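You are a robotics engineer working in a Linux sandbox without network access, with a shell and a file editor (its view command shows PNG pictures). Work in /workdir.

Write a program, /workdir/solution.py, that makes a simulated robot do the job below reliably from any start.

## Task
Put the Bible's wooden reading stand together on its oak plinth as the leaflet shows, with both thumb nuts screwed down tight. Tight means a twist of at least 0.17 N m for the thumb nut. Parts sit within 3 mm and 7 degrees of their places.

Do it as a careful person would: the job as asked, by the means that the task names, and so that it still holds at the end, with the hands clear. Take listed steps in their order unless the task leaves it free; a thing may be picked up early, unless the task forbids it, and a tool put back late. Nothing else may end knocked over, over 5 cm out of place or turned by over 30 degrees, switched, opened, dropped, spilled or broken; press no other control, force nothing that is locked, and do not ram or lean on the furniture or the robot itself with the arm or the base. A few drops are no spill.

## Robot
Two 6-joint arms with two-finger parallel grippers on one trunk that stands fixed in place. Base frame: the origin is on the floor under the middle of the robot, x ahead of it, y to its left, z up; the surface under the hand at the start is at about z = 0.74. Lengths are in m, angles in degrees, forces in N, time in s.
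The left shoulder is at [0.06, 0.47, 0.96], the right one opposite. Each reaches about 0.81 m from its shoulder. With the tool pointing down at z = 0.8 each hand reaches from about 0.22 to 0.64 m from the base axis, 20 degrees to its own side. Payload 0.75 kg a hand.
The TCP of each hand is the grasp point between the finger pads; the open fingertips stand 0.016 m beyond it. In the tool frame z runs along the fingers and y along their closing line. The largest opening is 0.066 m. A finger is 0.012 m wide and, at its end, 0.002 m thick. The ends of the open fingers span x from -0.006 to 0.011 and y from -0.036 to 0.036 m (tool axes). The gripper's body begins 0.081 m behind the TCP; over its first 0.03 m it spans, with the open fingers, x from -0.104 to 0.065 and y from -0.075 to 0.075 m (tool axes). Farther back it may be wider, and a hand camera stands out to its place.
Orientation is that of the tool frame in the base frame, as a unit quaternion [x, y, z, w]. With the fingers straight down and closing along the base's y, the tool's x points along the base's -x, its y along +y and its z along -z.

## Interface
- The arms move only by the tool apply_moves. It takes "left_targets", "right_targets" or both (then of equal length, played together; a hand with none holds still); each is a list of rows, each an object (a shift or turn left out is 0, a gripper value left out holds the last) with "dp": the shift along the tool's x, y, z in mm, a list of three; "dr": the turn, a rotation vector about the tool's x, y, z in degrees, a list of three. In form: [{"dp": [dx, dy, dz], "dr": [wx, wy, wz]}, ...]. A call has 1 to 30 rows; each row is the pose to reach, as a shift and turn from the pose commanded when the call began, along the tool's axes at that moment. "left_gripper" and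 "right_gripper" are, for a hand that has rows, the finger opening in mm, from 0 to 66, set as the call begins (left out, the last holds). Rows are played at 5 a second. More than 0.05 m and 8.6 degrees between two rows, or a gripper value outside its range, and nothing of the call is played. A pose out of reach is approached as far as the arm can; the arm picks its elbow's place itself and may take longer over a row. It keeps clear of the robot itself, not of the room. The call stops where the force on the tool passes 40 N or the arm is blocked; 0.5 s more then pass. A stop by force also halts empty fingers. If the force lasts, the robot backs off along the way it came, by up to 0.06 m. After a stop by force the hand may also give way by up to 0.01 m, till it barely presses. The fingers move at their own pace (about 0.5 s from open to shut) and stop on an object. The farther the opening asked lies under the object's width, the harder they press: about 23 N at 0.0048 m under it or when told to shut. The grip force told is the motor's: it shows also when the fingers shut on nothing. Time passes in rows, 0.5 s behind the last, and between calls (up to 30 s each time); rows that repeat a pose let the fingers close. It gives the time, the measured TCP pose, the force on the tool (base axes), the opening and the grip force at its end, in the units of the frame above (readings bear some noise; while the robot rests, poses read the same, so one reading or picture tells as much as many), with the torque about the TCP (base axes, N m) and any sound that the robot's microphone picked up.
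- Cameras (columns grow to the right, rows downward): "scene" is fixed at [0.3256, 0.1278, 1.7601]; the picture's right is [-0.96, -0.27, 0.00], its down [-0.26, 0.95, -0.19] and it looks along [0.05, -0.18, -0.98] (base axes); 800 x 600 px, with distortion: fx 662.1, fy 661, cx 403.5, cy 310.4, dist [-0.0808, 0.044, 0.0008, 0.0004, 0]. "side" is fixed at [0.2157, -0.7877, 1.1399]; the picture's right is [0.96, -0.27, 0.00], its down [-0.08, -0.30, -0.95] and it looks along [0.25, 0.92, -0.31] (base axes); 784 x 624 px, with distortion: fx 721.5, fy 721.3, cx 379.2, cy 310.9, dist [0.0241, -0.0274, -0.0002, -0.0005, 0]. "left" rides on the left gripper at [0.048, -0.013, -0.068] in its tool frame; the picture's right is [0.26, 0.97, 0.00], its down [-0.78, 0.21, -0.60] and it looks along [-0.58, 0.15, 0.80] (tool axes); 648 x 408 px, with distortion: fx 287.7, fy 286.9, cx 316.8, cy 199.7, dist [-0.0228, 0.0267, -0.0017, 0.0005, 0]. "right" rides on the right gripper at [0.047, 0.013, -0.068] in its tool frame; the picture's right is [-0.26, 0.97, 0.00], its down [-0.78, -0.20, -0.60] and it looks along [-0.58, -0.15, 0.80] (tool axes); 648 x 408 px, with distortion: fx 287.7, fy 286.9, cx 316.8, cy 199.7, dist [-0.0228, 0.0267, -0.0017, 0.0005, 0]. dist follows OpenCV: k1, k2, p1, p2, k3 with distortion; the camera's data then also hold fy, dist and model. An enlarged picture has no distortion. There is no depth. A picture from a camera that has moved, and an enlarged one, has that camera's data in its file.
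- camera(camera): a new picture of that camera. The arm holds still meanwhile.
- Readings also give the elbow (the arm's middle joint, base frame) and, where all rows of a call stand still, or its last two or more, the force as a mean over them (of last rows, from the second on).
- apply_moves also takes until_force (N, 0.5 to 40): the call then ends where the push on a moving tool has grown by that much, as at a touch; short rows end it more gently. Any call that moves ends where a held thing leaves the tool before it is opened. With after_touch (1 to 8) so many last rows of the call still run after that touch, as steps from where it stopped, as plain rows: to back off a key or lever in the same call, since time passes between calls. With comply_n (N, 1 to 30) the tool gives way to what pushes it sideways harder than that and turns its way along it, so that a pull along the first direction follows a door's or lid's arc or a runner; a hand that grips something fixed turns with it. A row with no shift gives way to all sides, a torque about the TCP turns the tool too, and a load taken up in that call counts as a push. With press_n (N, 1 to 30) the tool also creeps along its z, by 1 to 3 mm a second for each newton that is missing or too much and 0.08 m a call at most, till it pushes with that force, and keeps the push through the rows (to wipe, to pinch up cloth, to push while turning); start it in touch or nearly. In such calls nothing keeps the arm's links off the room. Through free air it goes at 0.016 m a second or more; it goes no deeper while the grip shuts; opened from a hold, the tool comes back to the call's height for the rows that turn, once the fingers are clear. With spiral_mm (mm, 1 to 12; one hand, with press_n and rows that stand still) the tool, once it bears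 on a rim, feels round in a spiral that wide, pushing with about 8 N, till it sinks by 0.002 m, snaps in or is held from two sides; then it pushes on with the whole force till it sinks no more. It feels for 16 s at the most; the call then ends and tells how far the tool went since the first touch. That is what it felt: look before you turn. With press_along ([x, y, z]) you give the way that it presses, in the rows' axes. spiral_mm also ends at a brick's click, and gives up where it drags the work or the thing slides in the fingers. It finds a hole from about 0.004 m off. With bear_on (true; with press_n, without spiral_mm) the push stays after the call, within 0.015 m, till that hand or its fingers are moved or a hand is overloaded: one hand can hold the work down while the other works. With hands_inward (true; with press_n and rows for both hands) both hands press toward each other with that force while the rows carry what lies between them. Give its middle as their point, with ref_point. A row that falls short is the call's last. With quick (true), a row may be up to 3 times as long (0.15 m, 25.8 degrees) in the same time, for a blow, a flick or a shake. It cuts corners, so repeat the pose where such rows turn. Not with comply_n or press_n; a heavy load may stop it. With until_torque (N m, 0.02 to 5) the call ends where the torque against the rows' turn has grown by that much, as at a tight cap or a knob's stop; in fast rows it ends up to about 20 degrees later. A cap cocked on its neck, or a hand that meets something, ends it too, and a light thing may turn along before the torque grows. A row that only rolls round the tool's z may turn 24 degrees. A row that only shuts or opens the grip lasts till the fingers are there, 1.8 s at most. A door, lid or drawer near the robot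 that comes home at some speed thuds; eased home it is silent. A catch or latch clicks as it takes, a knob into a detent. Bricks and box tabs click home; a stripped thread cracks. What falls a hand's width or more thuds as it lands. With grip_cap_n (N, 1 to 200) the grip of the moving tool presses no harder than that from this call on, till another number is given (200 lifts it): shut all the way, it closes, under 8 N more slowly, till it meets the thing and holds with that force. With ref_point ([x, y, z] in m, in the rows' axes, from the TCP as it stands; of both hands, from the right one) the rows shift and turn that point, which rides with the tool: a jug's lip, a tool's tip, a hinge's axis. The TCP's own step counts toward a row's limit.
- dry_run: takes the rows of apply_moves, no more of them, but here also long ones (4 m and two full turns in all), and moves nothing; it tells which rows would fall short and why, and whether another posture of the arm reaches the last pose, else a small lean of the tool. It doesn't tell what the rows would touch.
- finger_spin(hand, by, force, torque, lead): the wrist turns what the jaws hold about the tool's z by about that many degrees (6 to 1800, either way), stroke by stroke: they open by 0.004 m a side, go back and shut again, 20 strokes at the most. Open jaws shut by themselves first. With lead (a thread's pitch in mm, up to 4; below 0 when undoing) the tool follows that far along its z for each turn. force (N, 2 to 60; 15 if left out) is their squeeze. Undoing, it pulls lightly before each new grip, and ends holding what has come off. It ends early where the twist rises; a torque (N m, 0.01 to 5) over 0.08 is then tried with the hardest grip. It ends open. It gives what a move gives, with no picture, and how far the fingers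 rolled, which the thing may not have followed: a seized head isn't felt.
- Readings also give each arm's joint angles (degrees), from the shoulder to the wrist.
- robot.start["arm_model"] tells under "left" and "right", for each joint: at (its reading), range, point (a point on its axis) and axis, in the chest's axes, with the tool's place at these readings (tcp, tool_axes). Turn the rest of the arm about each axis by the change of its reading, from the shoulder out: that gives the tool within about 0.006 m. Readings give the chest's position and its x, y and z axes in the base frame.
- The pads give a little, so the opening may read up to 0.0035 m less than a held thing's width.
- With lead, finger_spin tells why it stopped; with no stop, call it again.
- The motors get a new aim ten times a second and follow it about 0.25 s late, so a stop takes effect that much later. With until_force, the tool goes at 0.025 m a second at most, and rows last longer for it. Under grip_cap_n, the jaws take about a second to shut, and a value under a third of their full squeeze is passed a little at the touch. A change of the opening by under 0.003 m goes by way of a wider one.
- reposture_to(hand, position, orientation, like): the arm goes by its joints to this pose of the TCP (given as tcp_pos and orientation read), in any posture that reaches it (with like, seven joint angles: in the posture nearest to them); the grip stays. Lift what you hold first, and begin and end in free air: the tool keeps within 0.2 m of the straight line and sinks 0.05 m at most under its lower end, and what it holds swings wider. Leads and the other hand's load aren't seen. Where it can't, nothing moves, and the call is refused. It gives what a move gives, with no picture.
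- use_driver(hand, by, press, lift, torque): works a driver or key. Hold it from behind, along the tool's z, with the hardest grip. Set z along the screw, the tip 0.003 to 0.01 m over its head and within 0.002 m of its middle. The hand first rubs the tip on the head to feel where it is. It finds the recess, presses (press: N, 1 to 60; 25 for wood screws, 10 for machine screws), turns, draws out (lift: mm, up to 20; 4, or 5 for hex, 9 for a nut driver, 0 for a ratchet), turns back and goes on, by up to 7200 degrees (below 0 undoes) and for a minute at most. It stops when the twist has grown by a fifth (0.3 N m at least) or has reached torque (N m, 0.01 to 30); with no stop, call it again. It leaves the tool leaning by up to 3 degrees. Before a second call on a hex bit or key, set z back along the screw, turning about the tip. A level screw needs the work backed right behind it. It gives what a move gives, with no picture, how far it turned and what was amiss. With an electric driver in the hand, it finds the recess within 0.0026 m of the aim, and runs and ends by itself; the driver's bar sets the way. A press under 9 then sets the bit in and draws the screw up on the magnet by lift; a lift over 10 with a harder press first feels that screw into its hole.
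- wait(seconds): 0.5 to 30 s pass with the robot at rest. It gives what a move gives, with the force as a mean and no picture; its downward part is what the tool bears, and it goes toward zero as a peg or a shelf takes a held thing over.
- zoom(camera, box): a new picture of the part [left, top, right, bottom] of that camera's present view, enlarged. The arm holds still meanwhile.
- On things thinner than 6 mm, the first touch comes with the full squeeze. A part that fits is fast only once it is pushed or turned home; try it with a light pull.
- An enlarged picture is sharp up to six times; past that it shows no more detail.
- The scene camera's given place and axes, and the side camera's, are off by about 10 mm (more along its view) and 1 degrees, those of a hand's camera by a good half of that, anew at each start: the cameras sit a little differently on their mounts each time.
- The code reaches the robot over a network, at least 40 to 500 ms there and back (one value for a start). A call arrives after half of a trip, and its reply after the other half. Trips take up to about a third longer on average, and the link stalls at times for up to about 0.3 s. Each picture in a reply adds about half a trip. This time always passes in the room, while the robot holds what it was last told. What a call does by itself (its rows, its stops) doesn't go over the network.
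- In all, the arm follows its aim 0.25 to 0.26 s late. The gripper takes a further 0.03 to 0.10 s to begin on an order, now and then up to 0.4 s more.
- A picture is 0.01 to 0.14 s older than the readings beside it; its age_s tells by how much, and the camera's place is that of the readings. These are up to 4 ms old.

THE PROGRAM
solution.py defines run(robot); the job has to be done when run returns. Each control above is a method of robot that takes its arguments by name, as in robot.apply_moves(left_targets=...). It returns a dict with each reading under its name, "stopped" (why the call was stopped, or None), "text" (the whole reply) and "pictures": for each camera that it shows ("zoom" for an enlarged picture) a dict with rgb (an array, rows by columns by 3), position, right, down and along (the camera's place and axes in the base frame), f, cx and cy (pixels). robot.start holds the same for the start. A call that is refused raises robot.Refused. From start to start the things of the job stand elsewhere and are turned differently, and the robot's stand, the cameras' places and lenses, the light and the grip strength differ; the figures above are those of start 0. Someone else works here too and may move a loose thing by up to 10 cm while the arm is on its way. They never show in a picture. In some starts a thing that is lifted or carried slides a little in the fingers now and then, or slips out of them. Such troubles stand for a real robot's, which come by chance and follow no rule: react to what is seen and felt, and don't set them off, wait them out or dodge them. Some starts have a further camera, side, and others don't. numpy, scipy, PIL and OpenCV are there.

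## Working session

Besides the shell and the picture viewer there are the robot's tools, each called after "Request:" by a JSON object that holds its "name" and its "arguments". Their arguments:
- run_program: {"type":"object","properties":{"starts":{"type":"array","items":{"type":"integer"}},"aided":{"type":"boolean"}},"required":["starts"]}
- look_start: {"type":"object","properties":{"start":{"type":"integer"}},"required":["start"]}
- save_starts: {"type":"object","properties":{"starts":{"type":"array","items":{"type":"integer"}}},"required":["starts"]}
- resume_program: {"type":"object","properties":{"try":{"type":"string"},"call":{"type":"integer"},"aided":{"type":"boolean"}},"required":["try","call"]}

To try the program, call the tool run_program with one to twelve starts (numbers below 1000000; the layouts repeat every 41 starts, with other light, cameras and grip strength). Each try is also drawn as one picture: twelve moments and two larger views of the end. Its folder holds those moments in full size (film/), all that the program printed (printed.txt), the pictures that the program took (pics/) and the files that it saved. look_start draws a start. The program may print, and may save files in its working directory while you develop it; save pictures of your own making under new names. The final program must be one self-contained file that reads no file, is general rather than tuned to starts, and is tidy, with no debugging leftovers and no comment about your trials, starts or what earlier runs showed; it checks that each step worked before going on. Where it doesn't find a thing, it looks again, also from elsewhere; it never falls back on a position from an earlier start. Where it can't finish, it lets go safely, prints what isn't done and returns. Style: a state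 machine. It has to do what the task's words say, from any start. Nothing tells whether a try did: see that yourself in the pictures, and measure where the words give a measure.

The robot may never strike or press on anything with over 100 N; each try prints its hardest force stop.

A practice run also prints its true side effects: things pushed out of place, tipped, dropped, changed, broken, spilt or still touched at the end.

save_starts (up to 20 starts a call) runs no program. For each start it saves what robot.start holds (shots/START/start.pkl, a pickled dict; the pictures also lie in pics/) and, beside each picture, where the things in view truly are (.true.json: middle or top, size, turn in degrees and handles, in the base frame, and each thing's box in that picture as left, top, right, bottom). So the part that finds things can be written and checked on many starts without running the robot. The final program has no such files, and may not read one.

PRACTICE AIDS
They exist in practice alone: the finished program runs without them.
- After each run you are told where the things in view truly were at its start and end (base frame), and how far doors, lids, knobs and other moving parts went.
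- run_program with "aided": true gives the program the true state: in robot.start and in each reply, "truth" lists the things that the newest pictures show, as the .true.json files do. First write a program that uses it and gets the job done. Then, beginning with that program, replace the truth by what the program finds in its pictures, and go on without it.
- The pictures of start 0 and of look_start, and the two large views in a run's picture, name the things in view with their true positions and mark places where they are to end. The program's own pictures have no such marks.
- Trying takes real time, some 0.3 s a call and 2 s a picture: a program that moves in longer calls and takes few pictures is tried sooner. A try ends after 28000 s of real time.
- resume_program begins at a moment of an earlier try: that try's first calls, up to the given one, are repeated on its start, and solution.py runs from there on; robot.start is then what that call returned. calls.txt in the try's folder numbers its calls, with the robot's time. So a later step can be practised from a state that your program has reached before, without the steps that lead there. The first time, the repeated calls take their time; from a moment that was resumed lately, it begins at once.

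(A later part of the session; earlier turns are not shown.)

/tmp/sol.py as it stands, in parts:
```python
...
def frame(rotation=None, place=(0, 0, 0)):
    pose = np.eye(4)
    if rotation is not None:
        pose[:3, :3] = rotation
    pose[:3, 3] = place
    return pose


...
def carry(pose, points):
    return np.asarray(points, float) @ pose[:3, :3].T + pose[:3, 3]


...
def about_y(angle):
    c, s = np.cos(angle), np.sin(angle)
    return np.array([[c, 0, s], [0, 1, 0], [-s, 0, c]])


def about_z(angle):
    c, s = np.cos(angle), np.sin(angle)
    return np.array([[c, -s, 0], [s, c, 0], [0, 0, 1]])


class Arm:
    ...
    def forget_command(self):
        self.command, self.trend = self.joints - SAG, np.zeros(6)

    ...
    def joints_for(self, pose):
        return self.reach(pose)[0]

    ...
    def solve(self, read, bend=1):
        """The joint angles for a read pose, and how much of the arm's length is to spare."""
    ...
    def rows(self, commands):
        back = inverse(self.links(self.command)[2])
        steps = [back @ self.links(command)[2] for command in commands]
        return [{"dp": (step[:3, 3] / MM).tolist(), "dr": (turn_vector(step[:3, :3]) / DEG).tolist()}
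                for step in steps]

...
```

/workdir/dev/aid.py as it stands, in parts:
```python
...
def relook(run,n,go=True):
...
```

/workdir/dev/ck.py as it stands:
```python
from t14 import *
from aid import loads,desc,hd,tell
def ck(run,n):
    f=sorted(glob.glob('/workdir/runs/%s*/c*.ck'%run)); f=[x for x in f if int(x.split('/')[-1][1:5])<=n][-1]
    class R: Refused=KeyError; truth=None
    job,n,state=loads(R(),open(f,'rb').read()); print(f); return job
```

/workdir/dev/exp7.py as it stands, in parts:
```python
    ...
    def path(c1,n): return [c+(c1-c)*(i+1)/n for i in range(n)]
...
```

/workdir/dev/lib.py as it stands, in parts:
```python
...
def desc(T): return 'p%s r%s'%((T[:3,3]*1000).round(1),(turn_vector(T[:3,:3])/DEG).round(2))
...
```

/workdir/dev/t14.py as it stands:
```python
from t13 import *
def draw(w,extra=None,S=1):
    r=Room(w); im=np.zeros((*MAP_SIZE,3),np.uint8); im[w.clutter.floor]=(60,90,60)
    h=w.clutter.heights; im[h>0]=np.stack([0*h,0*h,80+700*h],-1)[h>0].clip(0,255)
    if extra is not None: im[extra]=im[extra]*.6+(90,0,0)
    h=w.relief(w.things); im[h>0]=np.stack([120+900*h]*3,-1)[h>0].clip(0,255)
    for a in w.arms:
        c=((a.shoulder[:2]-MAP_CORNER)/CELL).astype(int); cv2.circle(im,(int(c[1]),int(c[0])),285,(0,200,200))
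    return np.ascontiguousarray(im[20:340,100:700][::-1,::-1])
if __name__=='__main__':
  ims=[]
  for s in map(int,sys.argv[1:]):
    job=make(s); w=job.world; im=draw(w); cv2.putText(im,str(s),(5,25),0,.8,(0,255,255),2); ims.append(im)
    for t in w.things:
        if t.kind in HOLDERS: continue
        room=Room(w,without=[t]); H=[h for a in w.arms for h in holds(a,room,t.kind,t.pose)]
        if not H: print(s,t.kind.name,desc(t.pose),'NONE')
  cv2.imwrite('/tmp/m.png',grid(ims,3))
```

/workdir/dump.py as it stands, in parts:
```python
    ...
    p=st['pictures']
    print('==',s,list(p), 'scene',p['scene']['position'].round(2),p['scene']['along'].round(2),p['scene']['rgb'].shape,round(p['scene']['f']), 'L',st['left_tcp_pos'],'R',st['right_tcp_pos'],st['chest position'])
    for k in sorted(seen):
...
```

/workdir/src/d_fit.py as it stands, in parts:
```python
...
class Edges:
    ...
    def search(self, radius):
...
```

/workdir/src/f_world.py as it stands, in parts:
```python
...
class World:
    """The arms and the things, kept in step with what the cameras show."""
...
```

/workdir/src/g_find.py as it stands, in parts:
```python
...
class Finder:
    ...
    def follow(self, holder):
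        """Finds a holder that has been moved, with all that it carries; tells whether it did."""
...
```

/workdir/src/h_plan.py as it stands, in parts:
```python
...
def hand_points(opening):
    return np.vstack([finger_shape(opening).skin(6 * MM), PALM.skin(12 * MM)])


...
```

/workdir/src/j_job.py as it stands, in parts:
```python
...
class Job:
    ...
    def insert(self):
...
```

View /workdir/runs/029_start0/film.png

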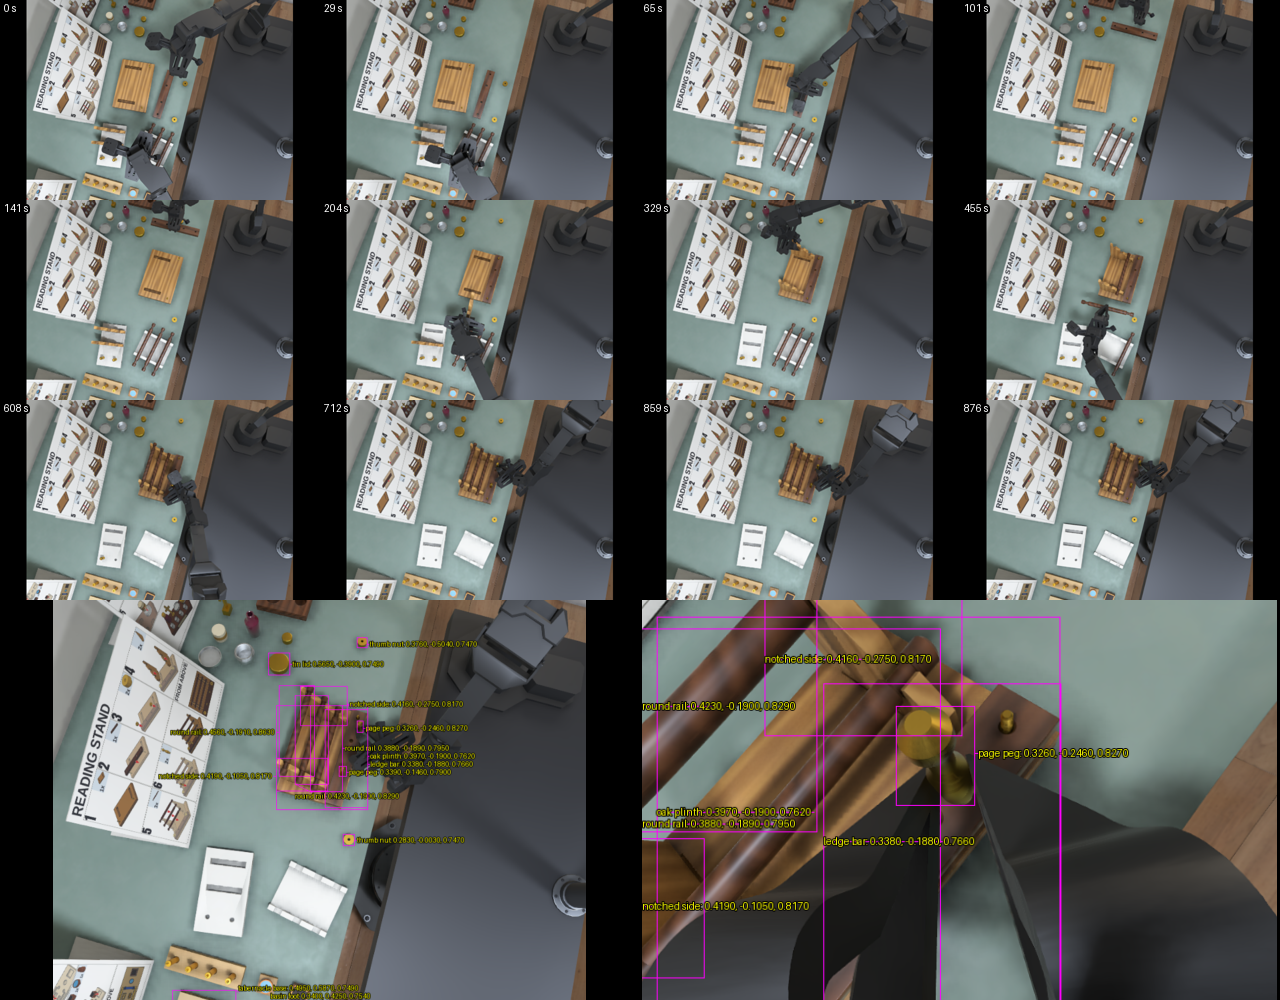

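```bash
cd /workdir; awk '/== #367/,/== #406 .* approach/' runs/029_start0/log.txt | cut -c1-230 | sed 's/ PL[0-9]*:[0-9.\/]*/ PL/; s/ \(si\|ra\|BL\|CR\|nu\)[0-9]*:[0-9.\/]*\(([-0-9 ]*)\)\?//g' | tail -42; echo; awk '/== #418 .* hand_over/,/#462/' runs/029_start0/log.txt | sed 's/ \(si\|ra\|BL\|CR\|nu\)[0-9]*:[0-9.\/]*\(([-0-9 ]*)\)\?//g' | cut -c1-230
```

```text
  L371 l ok 1.1s pe69:0.93/0.9(5 3 0) pe97:0.77/0.9(6 2 0)
== #371 566s/421s pick pe
   #372 568s n4 l [491.1 232.6 795.6] F[ 3 -2  4] o29.0 tz0.18 
  L373 l ok 0.9s pe36:0.96/0.9(5 3 0) pe96:0.71/0.9(5 2 0)
   #374 569s n3 l [491.1 241.9 783.1] F[ 5 -4  3] o29.0 tz0.17 
   #375 570s n2 l [492.4 244.9 781. ] F[ 3 -3  3] o29.0 tz0.18 
   #376 571s n2 l [492.5 245.7 779.1] F[-4  4  3] o29.0 tz0.02 
   #377 573s n2 l [492.5 245.8 779. ] F[ 1 -1  3] o11.6 tz0.13 left_gripper=0.0 
   #378 574s n6 l [491.4 247.  803.6] F[10 -8 -8] o11.6 tz-0.18 
  L379 l ok 0.9s pe80:0.84/0.9(5 2 0) pe78:0.78/0.9(6 2 0) HOLD p[-4.  0. 33.] r[ -0.15 144.45  -0.45]
== #379 574s/429s route pe
== #379 574s/429s insert pe
   #380 576s n2 l [491.4 247.3 811.4] F[10 -8 -8] o11.6 tz-0.14 
   #381 582s n27 l [ 347.  -130.4  846.1] F[-6 19  3] o11.6 tz0.09 
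   #382 584s n3 l [ 347.5 -133.6  821.1] F[ 0 -4  4] o11.6 tz0.04 
  L383 l ok 1.4s PL(8 2 0) pe80:0.74/0.8(7 2 -0) le192:0.62/0.7(8 0 -1) HOLD p[-3.6 -0.  33. ] r[ -0.04 144.
   #384 586s n3 l [ 348.5 -130.4  805.9] F[-5 11  4] o11.6 tz0.06 
  L385 l ok 1.3s PL(7 2 0) pe79:0.75/0.8(7 1 1) le151:0.60/0.7(7 0 -1) HOLD p[-4.2 -0.  32.9] r[ -0.04 143.6
   #386 588s n2 l [ 350.8 -130.1  801.6] F[  9 -24  -6] o11.6 tz0.13 
   #387 589s n2 l [ 350.7 -130.1  801.8] F[  9 -23  -7] o11.6 tz0.06 
   #388 590s n2 l [ 349.5 -131.7  801.6] F[  9 -24  -6] o11.6 tz0.14 
   #389 591s n4 l [ 350.  -132.1  800. ] F[1 0 4] o11.6 tz0.13 
   #390 592s n2 l [ 350.1 -132.1  800. ] F[ 1 -1  1] o11.6 tz-0.09 
   #391 608s n2 l [ 346.9 -128.4  791.2] F[  3 -11   0] o11.6 tz0.07 press_n=7 spiral_mm=3.5 press_along=[0.6 0.  0.8] the left tool went since the first touch: [-0.0048, 0.0047, -0.009] | stopped in row 2 (left hand): it sank and
  L392 l ok 1.5s PL(8 2 0) pe58:0.69/0.8(7 1 0) le158:0.58/0.7(7 2 -1) HOLD p[-3.4 -0.2 32.8] r[ -0.11 149.4
   #393 610s n4 l [ 346.2 -126.   800.6] F[  8 -22  -9] o11.6 tz-0.12 
   #394 612s n6 l [ 347.4 -130.5  808.5] F[-9 23  2] o11.6 tz-0.09 
  L395 l ok 1.6s PL(7 2 0) pe77:0.75/0.7(7 1 -0) le154:0.60/0.8(8 0 -1) HOLD p[-3.3 -0.1 32.9] r[  0.07 150.
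   #396 614s n2 l [ 348.  -129.3  804.3] F[-6 15  1] o11.6 tz-0.05 
   #397 615s n2 l [ 347.4 -131.5  803.5] F[-9 24  3] o11.6 tz-0.07 
   #398 616s n2 l [ 346.9 -131.8  801.7] F[-6 13  4] o11.6 tz0.04 
   #399 617s n4 l [ 347.6 -134.   800.6] F[  5 -12   7] o11.6 tz0.06 
   #400 618s n2 l [ 346.7 -132.1  799.3] F[-6 13  2] o11.6 tz-0.03 
   #401 636s n2 l [ 348.2 -132.9  787.3] F[  6 -17  10] o11.6 tz0.03 press_n=7 spiral_mm=3.5 press_along=[ 0.5  -0.    0.87] the left tool went since the first touch: [0.0002, -0.0001, -0.0014]
  L402 l ok 1.2s PL(8 2 0) pe55:0.68/0.8(7 1 -0) le62:0.63/0.5(8 2 -1) HOLD p[-2.4 -0.  31.4] r[  0.03 147.6
   #403 638s n2 l [ 346.6 -133.2  786.2] F[  4 -11  10] o28.1 tz0.03 left_gripper=28.8 
   #404 640s n7 l [ 327.1 -104.1  801.8] F[  9 -21  -7] o28.7 tz0.00 
  L406 l ok 2.8s PL(6 1 0) pe98:0.72/0.8(5 0 0) le206:0.76/0.9(6 0 -1)
== #406 640s/531s check pe
== #406 640s/531s choose pe
== #406 640s/531s route pe
== #406 640s/532s approach pe l[-1 0 53 t35 c3.8]

== #418 660s/542s hand_over pe r[1 0 23 t48 c1.6] at p[400.6  -2.5 885.8] r[ -4.04  -5.61 -88.9 ]
   #419 661s n2 l [543.8 257.2 833.7] F[ 4 -3 -8] o11.6 tz-0.13 
   #420 668s n30 l [415.6  38.2 919.1] F[ 11 -12  -3] o11.6 tz-0.08 
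   #421 670s n5 l [403.3  15.8 948.7] F[ 15 -13  -2] o11.6 tz-0.21 
  L422 l ok 2.0s PL61:0.63/1.0(6 0 0) pe91:0.74/0.9(6 -0 -0) pe98:0.88/0.8(6 -0 0) le120:0.74/0.3(6 -0 -1) HOLD p[-5.6 -0.  62. ] r[ -0.59 144.02  -1.83]
   #423 676s n20 r [ 398.8  -60.2 1095.6] F[-10  -7  -4] o28.7 tz0.16 right_gripper=28.8 
   #424 679s n9 r [391.3 -60.4 960.7] F[2 1 6] o28.7 tz0.19 
  L425 r ok 1.2s PL49:0.83/0.9(7 0 0) pe46:0.93/0.9(7 1 0) pe25:0.83/0.5(6 -0 -0) le81:0.91/0.7(7 -1 -1)
   #426 681s n6 r [387.4 -17.8 915.4] F[-10 -10  -1] o28.7 tz-0.09 
  L427 r ok 1.3s PL41:0.91/0.9(7 -0 0) pe29:0.86/0.8(7 0 1) pe44:0.94/0.6(7 -1 0) le48:0.72/0.7(7 -1 -1)
   #428 684s n2 r [387.   -8.1 908.9] F[ -8 -11   0] o28.7 tz0.12 
   #429 684s n2 r [388.1  -6.3 906.3] F[ -9 -10   1] o28.7 tz0.19 
   #430 686s n2 r [388.3  -2.8 906. ] F[ -9 -10   1] o28.7 tz0.02 
   #431 687s n2 r [388.2  -2.5 906.1] F[-5 -7  2] o11.6 tz0.17 right_gripper=0.0 
   #432 688s n2 l [402.7  16.3 952. ] F[ 6 -6 -3] o28.7 tz-0.20 left_gripper=28.8 
   #433 691s n11 l [ 401.9   74.1 1021.9] F[ 12 -10  -1] o28.7 tz0.14 
   #434 692s n2 r [388.3  -1.9 906.4] F[-4 -4  2] o11.6 tz0.11 right_gripper=0.0 
   #435 696s n19 l [ 316.9  576.3 1033.4] F[9 4 2] o28.7 tz-0.01 
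  L436 r ok 1.7s PL19:0.94/0.9(7 -0 0) pe15:0.70/0.9(6 1 0) le39:0.41/0.4(7 -1 -1) HOLD p[11.3  0.2 29. ] r[  -0.31 -132.12    0.57]
== #436 696s/567s route pe
== #436 696s/567s insert pe
   #437 705s n30 r [ 316.  -171.8  869.9] F[ 7 11 -1] o11.6 tz-0.05 
   #438 709s n20 r [ 330.8 -202.   837.8] F[4 8 0] o11.6 tz0.06 right hand out of reach, approached as far as the arm can: row 19 (row 19: the arm would meet the robot's body; short by 0.003 m and 3.0 degrees)
   #439 710s n2 r [ 330.8 -202.1  837.8] F[ 4  8 -1] o11.6 tz0.01 right hand out of reach, approached as far as the arm can: row 1 (row 1: the arm would meet the robot's body; short by 0.02 m and 2.0 degrees)
  L440 r ok 1.1s PL161:0.91/1.0(7 2 0) pe16:0.66/1.0(9 1 -3) le79:0.77/0.8(7 1 -1) HOLD p[11.6  0.2 30.2] r[  -0.46 -131.63    0.91]
   #441 712s n3 r [ 330.  -200.5  838.4] F[-1 -5 -1] o11.6 tz0.08 right hand out of reach, approached as far as the arm can: row 2 (row 2: the arm would meet the robot's body; short by 0.008 m and 2.0 degrees)
  L442 r ok 1.5s PL148:0.91/1.0(7 2 0) pe16:0.73/1.0(8 1 -4) le69:0.81/0.8(7 1 -1) HOLD p[11.7  0.3 30.6] r[  -0.54 -131.52    1.08]
   #443 714s n2 r [ 330.1 -198.6  839.1] F[-2 -7  0] o11.6 tz0.10 right hand out of reach, approached as far as the arm can: row 2 (row 2: the arm would meet the robot's body; short by 0.003 m and 0.0 degrees)
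   #444 715s n2 r [ 330.  -198.4  839.2] F[ 0 -3  0] o11.6 tz0.07 right hand out of reach, approached as far as the arm can: row 1 (row 1: the arm would meet the robot's body; short by 0.004 m and 1.0 degrees)
   #445 716s n2 r [ 330.1 -198.3  839.3] F[-1 -3  0] o11.6 tz0.08 right hand out of reach, approached as far as the arm can: row 1 (row 1: the arm would meet the robot's body; short by 0.004 m and 1.0 degrees)
   #446 716s n2 r [ 330.1 -198.2  839.3] F[-1 -3  0] o11.6 tz0.02 right hand out of reach, approached as far as the arm can: row 1 (row 1: the arm would meet the robot's body; short by 0.004 m and 1.0 degrees)
   #447 717s n2 r [ 330.1 -198.1  839.4] F[-1 -3 -1] o11.6 tz0.07 right hand out of reach, approached as far as the arm can: row 1 (row 1: the arm would meet the robot's body; short by 0.004 m and 1.0 degrees)
   #448 718s n2 r [ 330.2 -198.   839.7] F[-1 -3  0] o11.6 tz0.03 right hand out of reach, approached as far as the arm can: row 1 (row 1: the arm would meet the robot's body; short by 0.004 m and 1.0 degrees)
   #449 719s n4 r [ 330.2 -197.9  839.7] F[ 0 -2  1] o11.6 tz0.07 right hand out of reach, approached as far as the arm can: row 1 (row 1: the arm would meet the robot's body; short by 0.006 m and 1.0 degrees)
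   #450 720s n2 r [ 331.2 -201.7  868. ] F[ 2  2 -2] o11.6 tz0.22 
   #451 742s n2 r [ 336.3 -201.7  806.8] F[-3  1  9] o11.6 tz0.26 press_n=7 spiral_mm=3.5 press_along=[-0.72  0.06  0.69] right hand out of reach, approached as far as the arm can: row 2 (row 2: the arm would meet the robot's body
   #452 743s n3 r [ 338.6 -213.2  809.7] F[ 3  8 -2] o11.6 tz0.15 
   #453 744s n4 r [ 333.3 -206.8  817.1] F[-1 -6  0] o11.6 tz0.18 
  L454 r ok 1.4s PL151:0.92/1.0(7 2 0) pe19:0.71/0.9(9 2 -4) le73:0.81/0.8(8 1 -1) HOLD p[11.7  0.2 29.3] r[  -0.37 -129.71    0.69]
   #455 746s n2 r [ 332.1 -204.3  808.6] F[-3 -8  4] o11.6 tz0.02 
   #456 748s n2 r [ 332.2 -198.9  812.5] F[ 0  1 -1] o11.6 tz-0.15 
   #457 748s n2 r [ 332.3 -197.9  812.3] F[0 0 0] o11.6 tz-0.20 
   #458 749s n2 r [ 332.4 -197.7  812.4] F[-1  0  0] o11.6 tz-0.22 right hand out of reach, approached as far as the arm can: row 1 (row 1: the arm would meet the robot's body; short by 0.004 m and 1.0 degrees)
   #459 750s n2 r [ 332.4 -197.5  812.5] F[0 0 0] o11.6 tz-0.19 right hand out of reach, approached as far as the arm can: row 1 (row 1: the arm would meet the robot's body; short by 0.006 m and 1.0 degrees)
   #460 751s n2 r [ 332.4 -197.4  812.6] F[-1  0  0] o11.6 tz-0.18 right hand out of reach, approached as far as the arm can: row 1 (row 1: the arm would meet the robot's body; short by 0.003 m and 0.0 degrees)
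   #461 752s n4 r [ 332.6 -197.   812.8] F[0 0 0] o11.6 tz-0.16 right hand out of reach, approached as far as the arm can: row 1 (row 1: the arm would meet the robot's body; short by 0.004 m and 0.0 degrees)
   #462 753s n2 r [ 333.3 -195.2  818.8] F[ 4  8 -3] o11.6 tz0.20 
```

```bash
cd /workdir; grep '== .* pe\|!!' runs/029_start2/log.txt | head -8; grep HOLD runs/029_start2/log.txt | tail -1 | sed 's/.*HOLD//' ; grep -c "meet the robot" runs/0*/log.txt | grep -v ':0'; cd dev; python3 - <<'E'
from ck import *
from aid import relook
w,arm,t=relook('029_start0',442,False); print(arm.joints/DEG, desc(arm.pose))
E
cd ..; cat > solution.py <<'E'
import sys; sys.path.insert(0,'/workdir/dev')
from aid import *
def run(robot):
    w=World(robot)
    for arm in w.arms: arm.follow([arm.joints_for(arm.rest)])
    for arm in w.arms[::-1]:
        base=np.array([25,5,75,0,90,0])*DEG
        arm.follow([base]); arm.forget_command()
        for q5 in (60,80,90,95,100,105,110,115,120):
            o=''
            for q6 in range(-170,171,20):
                j=base.copy(); j[4]=q5*DEG; j[5]=q6*DEG; m=j.copy(); m[5]/=2; m[4]=60*DEG; n=j.copy(); n[4]=60*DEG
                r=robot.dry_run(**{arm.name+'_targets':arm.rows([m,n,j])})
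                o+='X' if 'meet' in r['text'] else '?' if 'short' in r['text'] and 'no row' not in r['text'] else '.'
            print(arm.name,q5,o)
        print(r['text'][:300])
E
```

```text
== #393 620s/466s route pe
== #393 620s/466s approach pe l[-1 0 24 t35 c0.3]
== #396 631s/472s pick pe
== #405 641s/479s route pe
!! #405 TROUBLE there is no way on for the page peg
== #405 641s/483s recover pe
== #407 648s/487s search pe
== #413 648s/499s count pe
 p[-1.4  0.1 31.2] r[  0.04 144.89   0.06]
runs/029_start0/log.txt:36
[ 68.319  23.626 120.032 -62.226  58.784 -39.367] p[ 333.6 -223.7  830.1] r[150.43 -47.31  64.23]
```

Request:
{"name": "run_program", "arguments": {"starts": [0], "aided": true}}

```text
start 0: the program ran to its end; ended at 62 s after 328 calls; force stops 0; side effects: none; picture: runs/030_start0/film.png
truly, at the start (base frame, m): oak plinth middle [0.511, -0.111, 0.762], turned -85.0 degrees; notched side middle [0.531, 0.181, 0.816], turned -82.0 degrees; page peg middle [0.493, 0.241, 0.775], turned -82.0 degrees; notched side middle [0.539, 0.121, 0.816], turned -82.0 degrees; page peg middle [0.549, 0.249, 0.775], turned -82.0 degrees; round rail middle [0.294, 0.161, 0.76], turned -101.0 degrees; round rail middle [0.341, 0.152, 0.76], turned -101.0 degrees; round rail middle [0.388, 0.143, 0.76], turned -101.0 degrees; ledge bar middle [0.362, -0.109, 0.747], turned -92.0 degrees; thumb nut middle [0.283, -0.003, 0.747], turned 46.0 degrees; thumb nut middle [0.276, -0.184, 0.747], turned 6.0 degrees; rail cradle middle [0.341, 0.152, 0.75], turned -101.0 degrees; parts block middle [0.529, 0.185, 0.749], turned -82.0 degrees; pillar middle [0.454, 0.359, 0.786], turned -90.0 degrees; wash basin middle [0.377,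 0.359, 0.757], turned -90.0 degrees; pillar middle [0.498, 0.359, 0.786], turned -90.0 degrees
truly, at the end (base frame, m): oak plinth middle [0.511, -0.111, 0.762], turned -85.0 degrees; notched side middle [0.531, 0.181, 0.816], turned -82.0 degrees; page peg middle [0.493, 0.241, 0.775], turned -82.0 degrees; notched side middle [0.539, 0.121, 0.816], turned -82.0 degrees; page peg middle [0.549, 0.249, 0.775], turned -82.0 degrees; round rail middle [0.294, 0.161, 0.76], turned -101.0 degrees; round rail middle [0.341, 0.152, 0.76], turned -101.0 degrees; round rail middle [0.388, 0.143, 0.76], turned -101.0 degrees; ledge bar middle [0.362, -0.109, 0.747], turned -92.0 degrees; thumb nut middle [0.283, -0.003, 0.747], turned 46.0 degrees; thumb nut middle [0.276, -0.184, 0.747], turned 6.0 degrees; pillar middle [0.454, 0.359, 0.786], turned -90.0 degrees; pillar middle [0.498, 0.359, 0.786], turned -90.0 degrees; pillar middle [0.542, 0.359, 0.786], turned -90.0 degrees; wash basin middle [0.377, 0.359, 0.757], turned -90.0 degrees; pillar middle [0.586, 0.359, 0.786], turned -90.0 degrees
right 60 ..................
right 80 ..................
right 90 ..................
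right 95 ..................
right 100 ..................
right 105 ..................
right 110 ..................
right 115 ..................
right 120 ..................
every row is in reach
left 60 ..................
left 80 ..................
left 90 ..................
left 95 ..................
left 100 ..................
left 105 ..................
left 110 ..................
left 115 ..................
left 120 ..................
every row is in reach
```

```bash
cd /workdir; cat > solution.py <<'E'
import sys; sys.path.insert(0,'/workdir/dev')
from aid import *
def run(robot):
    w=World(robot)
    for arm in w.arms: arm.follow([arm.joints_for(arm.rest)])
    arm=w.right; arm.follow([arm.joints_for(frame(DOWN,(.3,-.2,1)))]); arm.forget_command()
    def ok(*poses):
        return 'meet' not in robot.dry_run(right_targets=arm.rows([arm.solve(p)[0] for p in poses]))['text']
    def edge(f,a,b):
        if not ok(*f(a)): return 'none'
        if ok(*f(b)): return 'all'
        for _ in range(7):
            m=(a+b)/2
            if ok(*f(m)): a=m
            else: b=m
        return round(a,4)
    for y in (-.25,-.1,0.): print('top y',y,[edge(lambda z:[frame(DOWN,(x,y,1)),frame(DOWN,(x,y,z))],1,.76) for x in(.05,.12)])
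    for y in (-.7,-.25,0.):
        print('front y',y,[edge(lambda x:[frame(DOWN,(.3,y,z)),frame(DOWN,(x,y,z))],.3,.08) for z in(.76,.80)])
    for tilt in (30,48,60):
      for flip in (0,180):
        R=about_y(-tilt*DEG)@DOWN@about_z(flip*DEG*.999)
        f=lambda x:[frame(DOWN@about_z(flip*DEG/2),(.4,-.2,.9)),frame(R,(.45,-.2,.8)),frame(R,(x,-.2,.8))]
        x=edge(f,.45,.22); print(tilt,flip,x,end=' ')
        if not isinstance(x,str):
            p=carry(f(x)[-1],hand_points(WIDE)); print('least x under',[(z,p[p[:,2]<z][:,0].min().round(3)) for z in(.83,.85,.87)])
    print(robot.start['chest position'])
E
```

```text
(no output)
```

Request:
{"name": "run_program", "arguments": {"starts": [0], "aided": true}}

```text
start 0: the program ran to its end; ended at 30 s after 130 calls; force stops 0; side effects: none; picture: runs/031_start0/film.png
truly, at the start (base frame, m): oak plinth middle [0.511, -0.111, 0.762], turned -85.0 degrees; notched side middle [0.531, 0.181, 0.816], turned -82.0 degrees; page peg middle [0.493, 0.241, 0.775], turned -82.0 degrees; notched side middle [0.539, 0.121, 0.816], turned -82.0 degrees; page peg middle [0.549, 0.249, 0.775], turned -82.0 degrees; round rail middle [0.294, 0.161, 0.76], turned -101.0 degrees; round rail middle [0.341, 0.152, 0.76], turned -101.0 degrees; round rail middle [0.388, 0.143, 0.76], turned -101.0 degrees; ledge bar middle [0.362, -0.109, 0.747], turned -92.0 degrees; thumb nut middle [0.283, -0.003, 0.747], turned 46.0 degrees; thumb nut middle [0.276, -0.184, 0.747], turned 6.0 degrees; rail cradle middle [0.341, 0.152, 0.75], turned -101.0 degrees; parts block middle [0.529, 0.185, 0.749], turned -82.0 degrees; pillar middle [0.454, 0.359, 0.786], turned -90.0 degrees; wash basin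 middle [0.377, 0.359, 0.757], turned -90.0 degrees; pillar middle [0.498, 0.359, 0.786], turned -90.0 degrees
truly, at the end (base frame, m): oak plinth middle [0.511, -0.111, 0.762], turned -85.0 degrees; notched side middle [0.531, 0.181, 0.816], turned -82.0 degrees; page peg middle [0.493, 0.241, 0.775], turned -82.0 degrees; notched side middle [0.539, 0.121, 0.816], turned -82.0 degrees; page peg middle [0.549, 0.249, 0.775], turned -82.0 degrees; round rail middle [0.294, 0.161, 0.76], turned -101.0 degrees; round rail middle [0.341, 0.152, 0.76], turned -101.0 degrees; round rail middle [0.388, 0.143, 0.76], turned -101.0 degrees; ledge bar middle [0.362, -0.109, 0.747], turned -92.0 degrees; thumb nut middle [0.283, -0.003, 0.747], turned 46.0 degrees; thumb nut middle [0.276, -0.184, 0.747], turned 6.0 degrees; bread table middle [0.34, 0.56, 0.758], turned -94.0 degrees; lampstand middle [0.34, 0.49, 0.767], turned -84.0 degrees; basin foot middle [0.34, 0.425, 0.754], turned -90.0 degrees; tabernacle base middle [0.495, 0.587, 0.749], turned -90.0 degrees; bronze altar middle [0.303, 0.359, 0.758], turned -97.0 degrees
top y -0.25 [0.85, 0.85]
top y -0.1 [0.85, 0.85]
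top y 0.0 [0.8481, 0.85]
front y -0.7 ['all', 'all']
front y -0.25 [0.2313, 0.1934]
front y 0.0 [0.2295, 0.1917]
30 0 0.2577 least x under [(0.83, np.float64(0.208)), (0.85, np.float64(0.153)), (0.87, np.float64(0.149))]
30 180 all 48 0 0.2775 least x under [(0.83, np.float64(0.156)), (0.85, np.float64(0.156)), (0.87, np.float64(0.156))]
48 180 all 60 0 0.2793 least x under [(0.83, np.float64(0.156)), (0.85, np.float64(0.134)), (0.87, np.float64(0.1))]
60 180 all [0.0001, -0.0, 0.9598]
```

```bash
cd /workdir; cat > dev/lg.sh <<'E'
#!/bin/bash
# lg.sh RUN from to [kinds to keep] : condensed log
python3 - "$@" <<'P'
import sys,re,glob
a,b=int(sys.argv[2]),int(sys.argv[3]); keep=sys.argv[4].split(',') if len(sys.argv)>4 else None
for l in open(glob.glob('/workdir/runs/%s*/log.txt'%sys.argv[1])[0]):
    m=re.search(r'[#L](\d+)',l)
    if not m or not a<=int(m.group(1))<=b or re.search(r'== .* (route|choose|count)',l): continue
    if keep: l=re.sub(r' (PL|le|nu|si|ra|pe|BL|CR)\d+:[\d./]+(\([-\d ]+\))?',lambda m:m.group(0) if m.group(1) in keep else '',l)
    l=re.sub(r'press_n=\S+ spiral_mm=\S+ press_along=\[.*?\]','SPIRAL',l); l=re.sub(r'the \w+ tool went since the first touch:','went',l); l=re.sub(r'(left|right)_gripper','g',l)
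    print(re.sub(r' +',' ',l.strip())[:200])
P
E
chmod +x dev/lg.sh; dev/lg.sh 029_start0 160 181 si,PL; dev/lg.sh 029_start0 259 282 ra,PL; grep -h 'spiral' runs/029_start*/log.txt | sed 's/ n2.*first touch://' | cut -c1-150
```

```text
L160 r ok 1.5s si44:0.88/1.0(6 1 2) HOLD p[ 0.2 43.3 104.9] r[126.59 125.74 -2.12]
== #160 231s/170s insert si
#161 237s n19 r [ 461.7 -101.1 896.7] F[-11 -10 -1] o11.6 tz-0.05
#162 238s n2 r [ 463. -101.5 880. ] F[2 3 4] o11.6 tz-0.05
L164 r ok 2.6s PL444:0.82/1.0(7 1 0) si55:0.76/1.0(6 1 -1) HOLD p[ 0.2 43.5 105. ] r[126.7 125.64 -2.3 ]
#165 240s n2 r [ 462.7 -102.1 871.8] F[2 3 4] o11.6 tz-0.01
L167 r ok 2.7s PL418:0.83/1.0(7 1 0) si54:0.77/1.0(6 1 -1) HOLD p[ 0.3 43.6 105.1] r[126.69 125.7 -2.36]
#168 243s n2 r [ 463.9 -102.7 868.7] F[2 1 4] o11.6 tz-0.05
#169 244s n2 r [ 464.1 -102.6 867.2] F[3 2 5] o11.6 tz0.01
#170 245s n2 r [ 464.3 -102.6 865.2] F[1 1 4] o11.6 tz-0.03
#171 246s n2 r [ 464.2 -102.7 864.9] F[5 4 1] o11.6 tz-0.01
#172 248s n2 r [ 463. -103.8 862.8] F[6 6 2] o11.6 tz0.00
#173 249s n2 r [ 463.4 -103.5 865.3] F[-15 -14 -2] o11.6 tz-0.01
#174 250s n4 r [ 464.4 -103.5 857.1] F[2 2 4] o11.6 tz-0.02
#175 252s n4 r [ 464.8 -103.3 851. ] F[2 2 7] o11.6 tz-0.05
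#176 253s n3 r [ 465.4 -102.7 850.6] F[ 8 7 10] o11.6 tz-0.05
L177 r ok 1.9s PL144:0.71/1.0(8 1 0) si31:0.73/1.0(7 1 -0) HOLD p[ 0.1 42.6 103.9] r[127.6 126.46 -2.04]
#178 255s n2 r [ 463.8 -104.1 845.2] F[6 5 3] o31.4 tz0.03 g=32.0
#179 257s n7 r [ 464.2 -104.9 891. ] F[ 0 0 -7] o31.4 tz0.03
L181 r ok 3.1s PL495:0.81/1.0(7 1 0) si93:0.76/1.0(6 1 -0)
== #181 257s/195s check si
== #181 257s/195s approach si l[0 -13 52 t36 c1.8]
L259 r ok 1.1s ra71:0.69/0.7(7 1 2) ra162:0.70/0.9(4 2 -2) HOLD p[-26.6 0.1 6.7] r[ 0.7 179.57 -0.01]
== #259 398s/287s insert ra
#260 404s n22 r [ 392.5 -211.1 869.3] F[7 6 0] o14.9 tz-0.05
#261 406s n3 r [ 393.9 -211.8 840.8] F[3 2 4] o14.9 tz-0.03
L263 r ok 2.3s PL293:0.94/0.9(7 1 0) ra148:0.74/0.9(7 1 -2) HOLD p[-26.9 0.2 7.9] r[ -0.52 -179.94 0.01]
#264 408s n3 r [ 390.8 -211.7 830.5] F[2 1 4] o14.9 tz-0.05
L266 r ok 2.5s PL289:0.93/0.9(7 1 0) ra141:0.74/0.9(8 1 -2) HOLD p[-26.8 0.3 8. ] r[ -0.5 -179.9 0.01]
#267 411s n2 r [ 390.1 -211.3 828. ] F[2 1 4] o14.9 tz-0.08
#268 412s n2 r [ 389.2 -212.2 826.2] F[1 1 3] o14.9 tz0.06
#269 413s n2 r [ 389. -212.4 825.5] F[-1 -1 2] o14.9 tz0.01
#270 414s n2 r [ 389.1 -213.4 823.3] F[-4 -3 3] o14.9 tz-0.04
#271 415s n2 r [ 389.9 -214. 823.3] F[-1 0 0] o14.9 tz0.03
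#272 416s n2 r [ 389.7 -212.8 823.3] F[ 5 5 -1] o14.9 tz0.03
#273 418s n4 r [ 391. -212.5 817.5] F[1 2 4] o14.9 tz-0.03
#274 419s n4 r [ 391. -212.5 811.4] F[2 2 4] o14.9 tz-0.03
#275 420s n4 r [ 390.8 -211.8 804.2] F[2 1 4] o14.9 tz0.04
#276 422s n4 r [ 390.4 -212. 800.8] F[-3 -3 5] o14.9 tz0.04
#277 423s n3 r [ 390.6 -211.7 800.8] F[-1 -2 9] o14.9 tz0.01
L278 r ok 1.0s PL42:0.98/0.9(7 1 0) ra69:0.75/0.8(7 1 -2) HOLD p[-26.8 0.4 8.4] r[ -0.25 -179.16 0.02]
#279 425s n2 r [ 390. -211.2 799.5] F[1 1 4] o31.7 tz-0.09 g=32.0
#280 427s n7 r [ 390.7 -212.2 849.4] F[-1 0 -8] o31.7 tz0.09
L282 r ok 2.5s PL319:0.90/0.9(7 1 0) ra220:0.69/0.8(7 1 -2) ra12:0.95/0.7(4 5 -2)
== #282 427s/313s check ra
== #282 427s/314s approach ra l[0 0 -1 t0 c0.0]
   #391 608s [-0.0048, 0.0047, -0.009] | stopped in row 2 (left hand): it sank and bears again, or is held from two sides
   #401 636s [0.0002, -0.0001, -0.0014]
   #451 742s [0.0004, -0.0022, -0.0007]
   #463 772s [-0.0006, 0.0007, -0.0005]
   #475 802s [-0.0007, 0.001, -0.0006]
   #487 830s [-0.0006, 0.0014, -0.0003]
   #499 859s [-0.0011, 0.0015, -0.0004]
   #203 307s [-0.0001, -0.0008, -0.0103] | stopped in row 2 (right hand): it sank and bears again, or is held from two sides
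```

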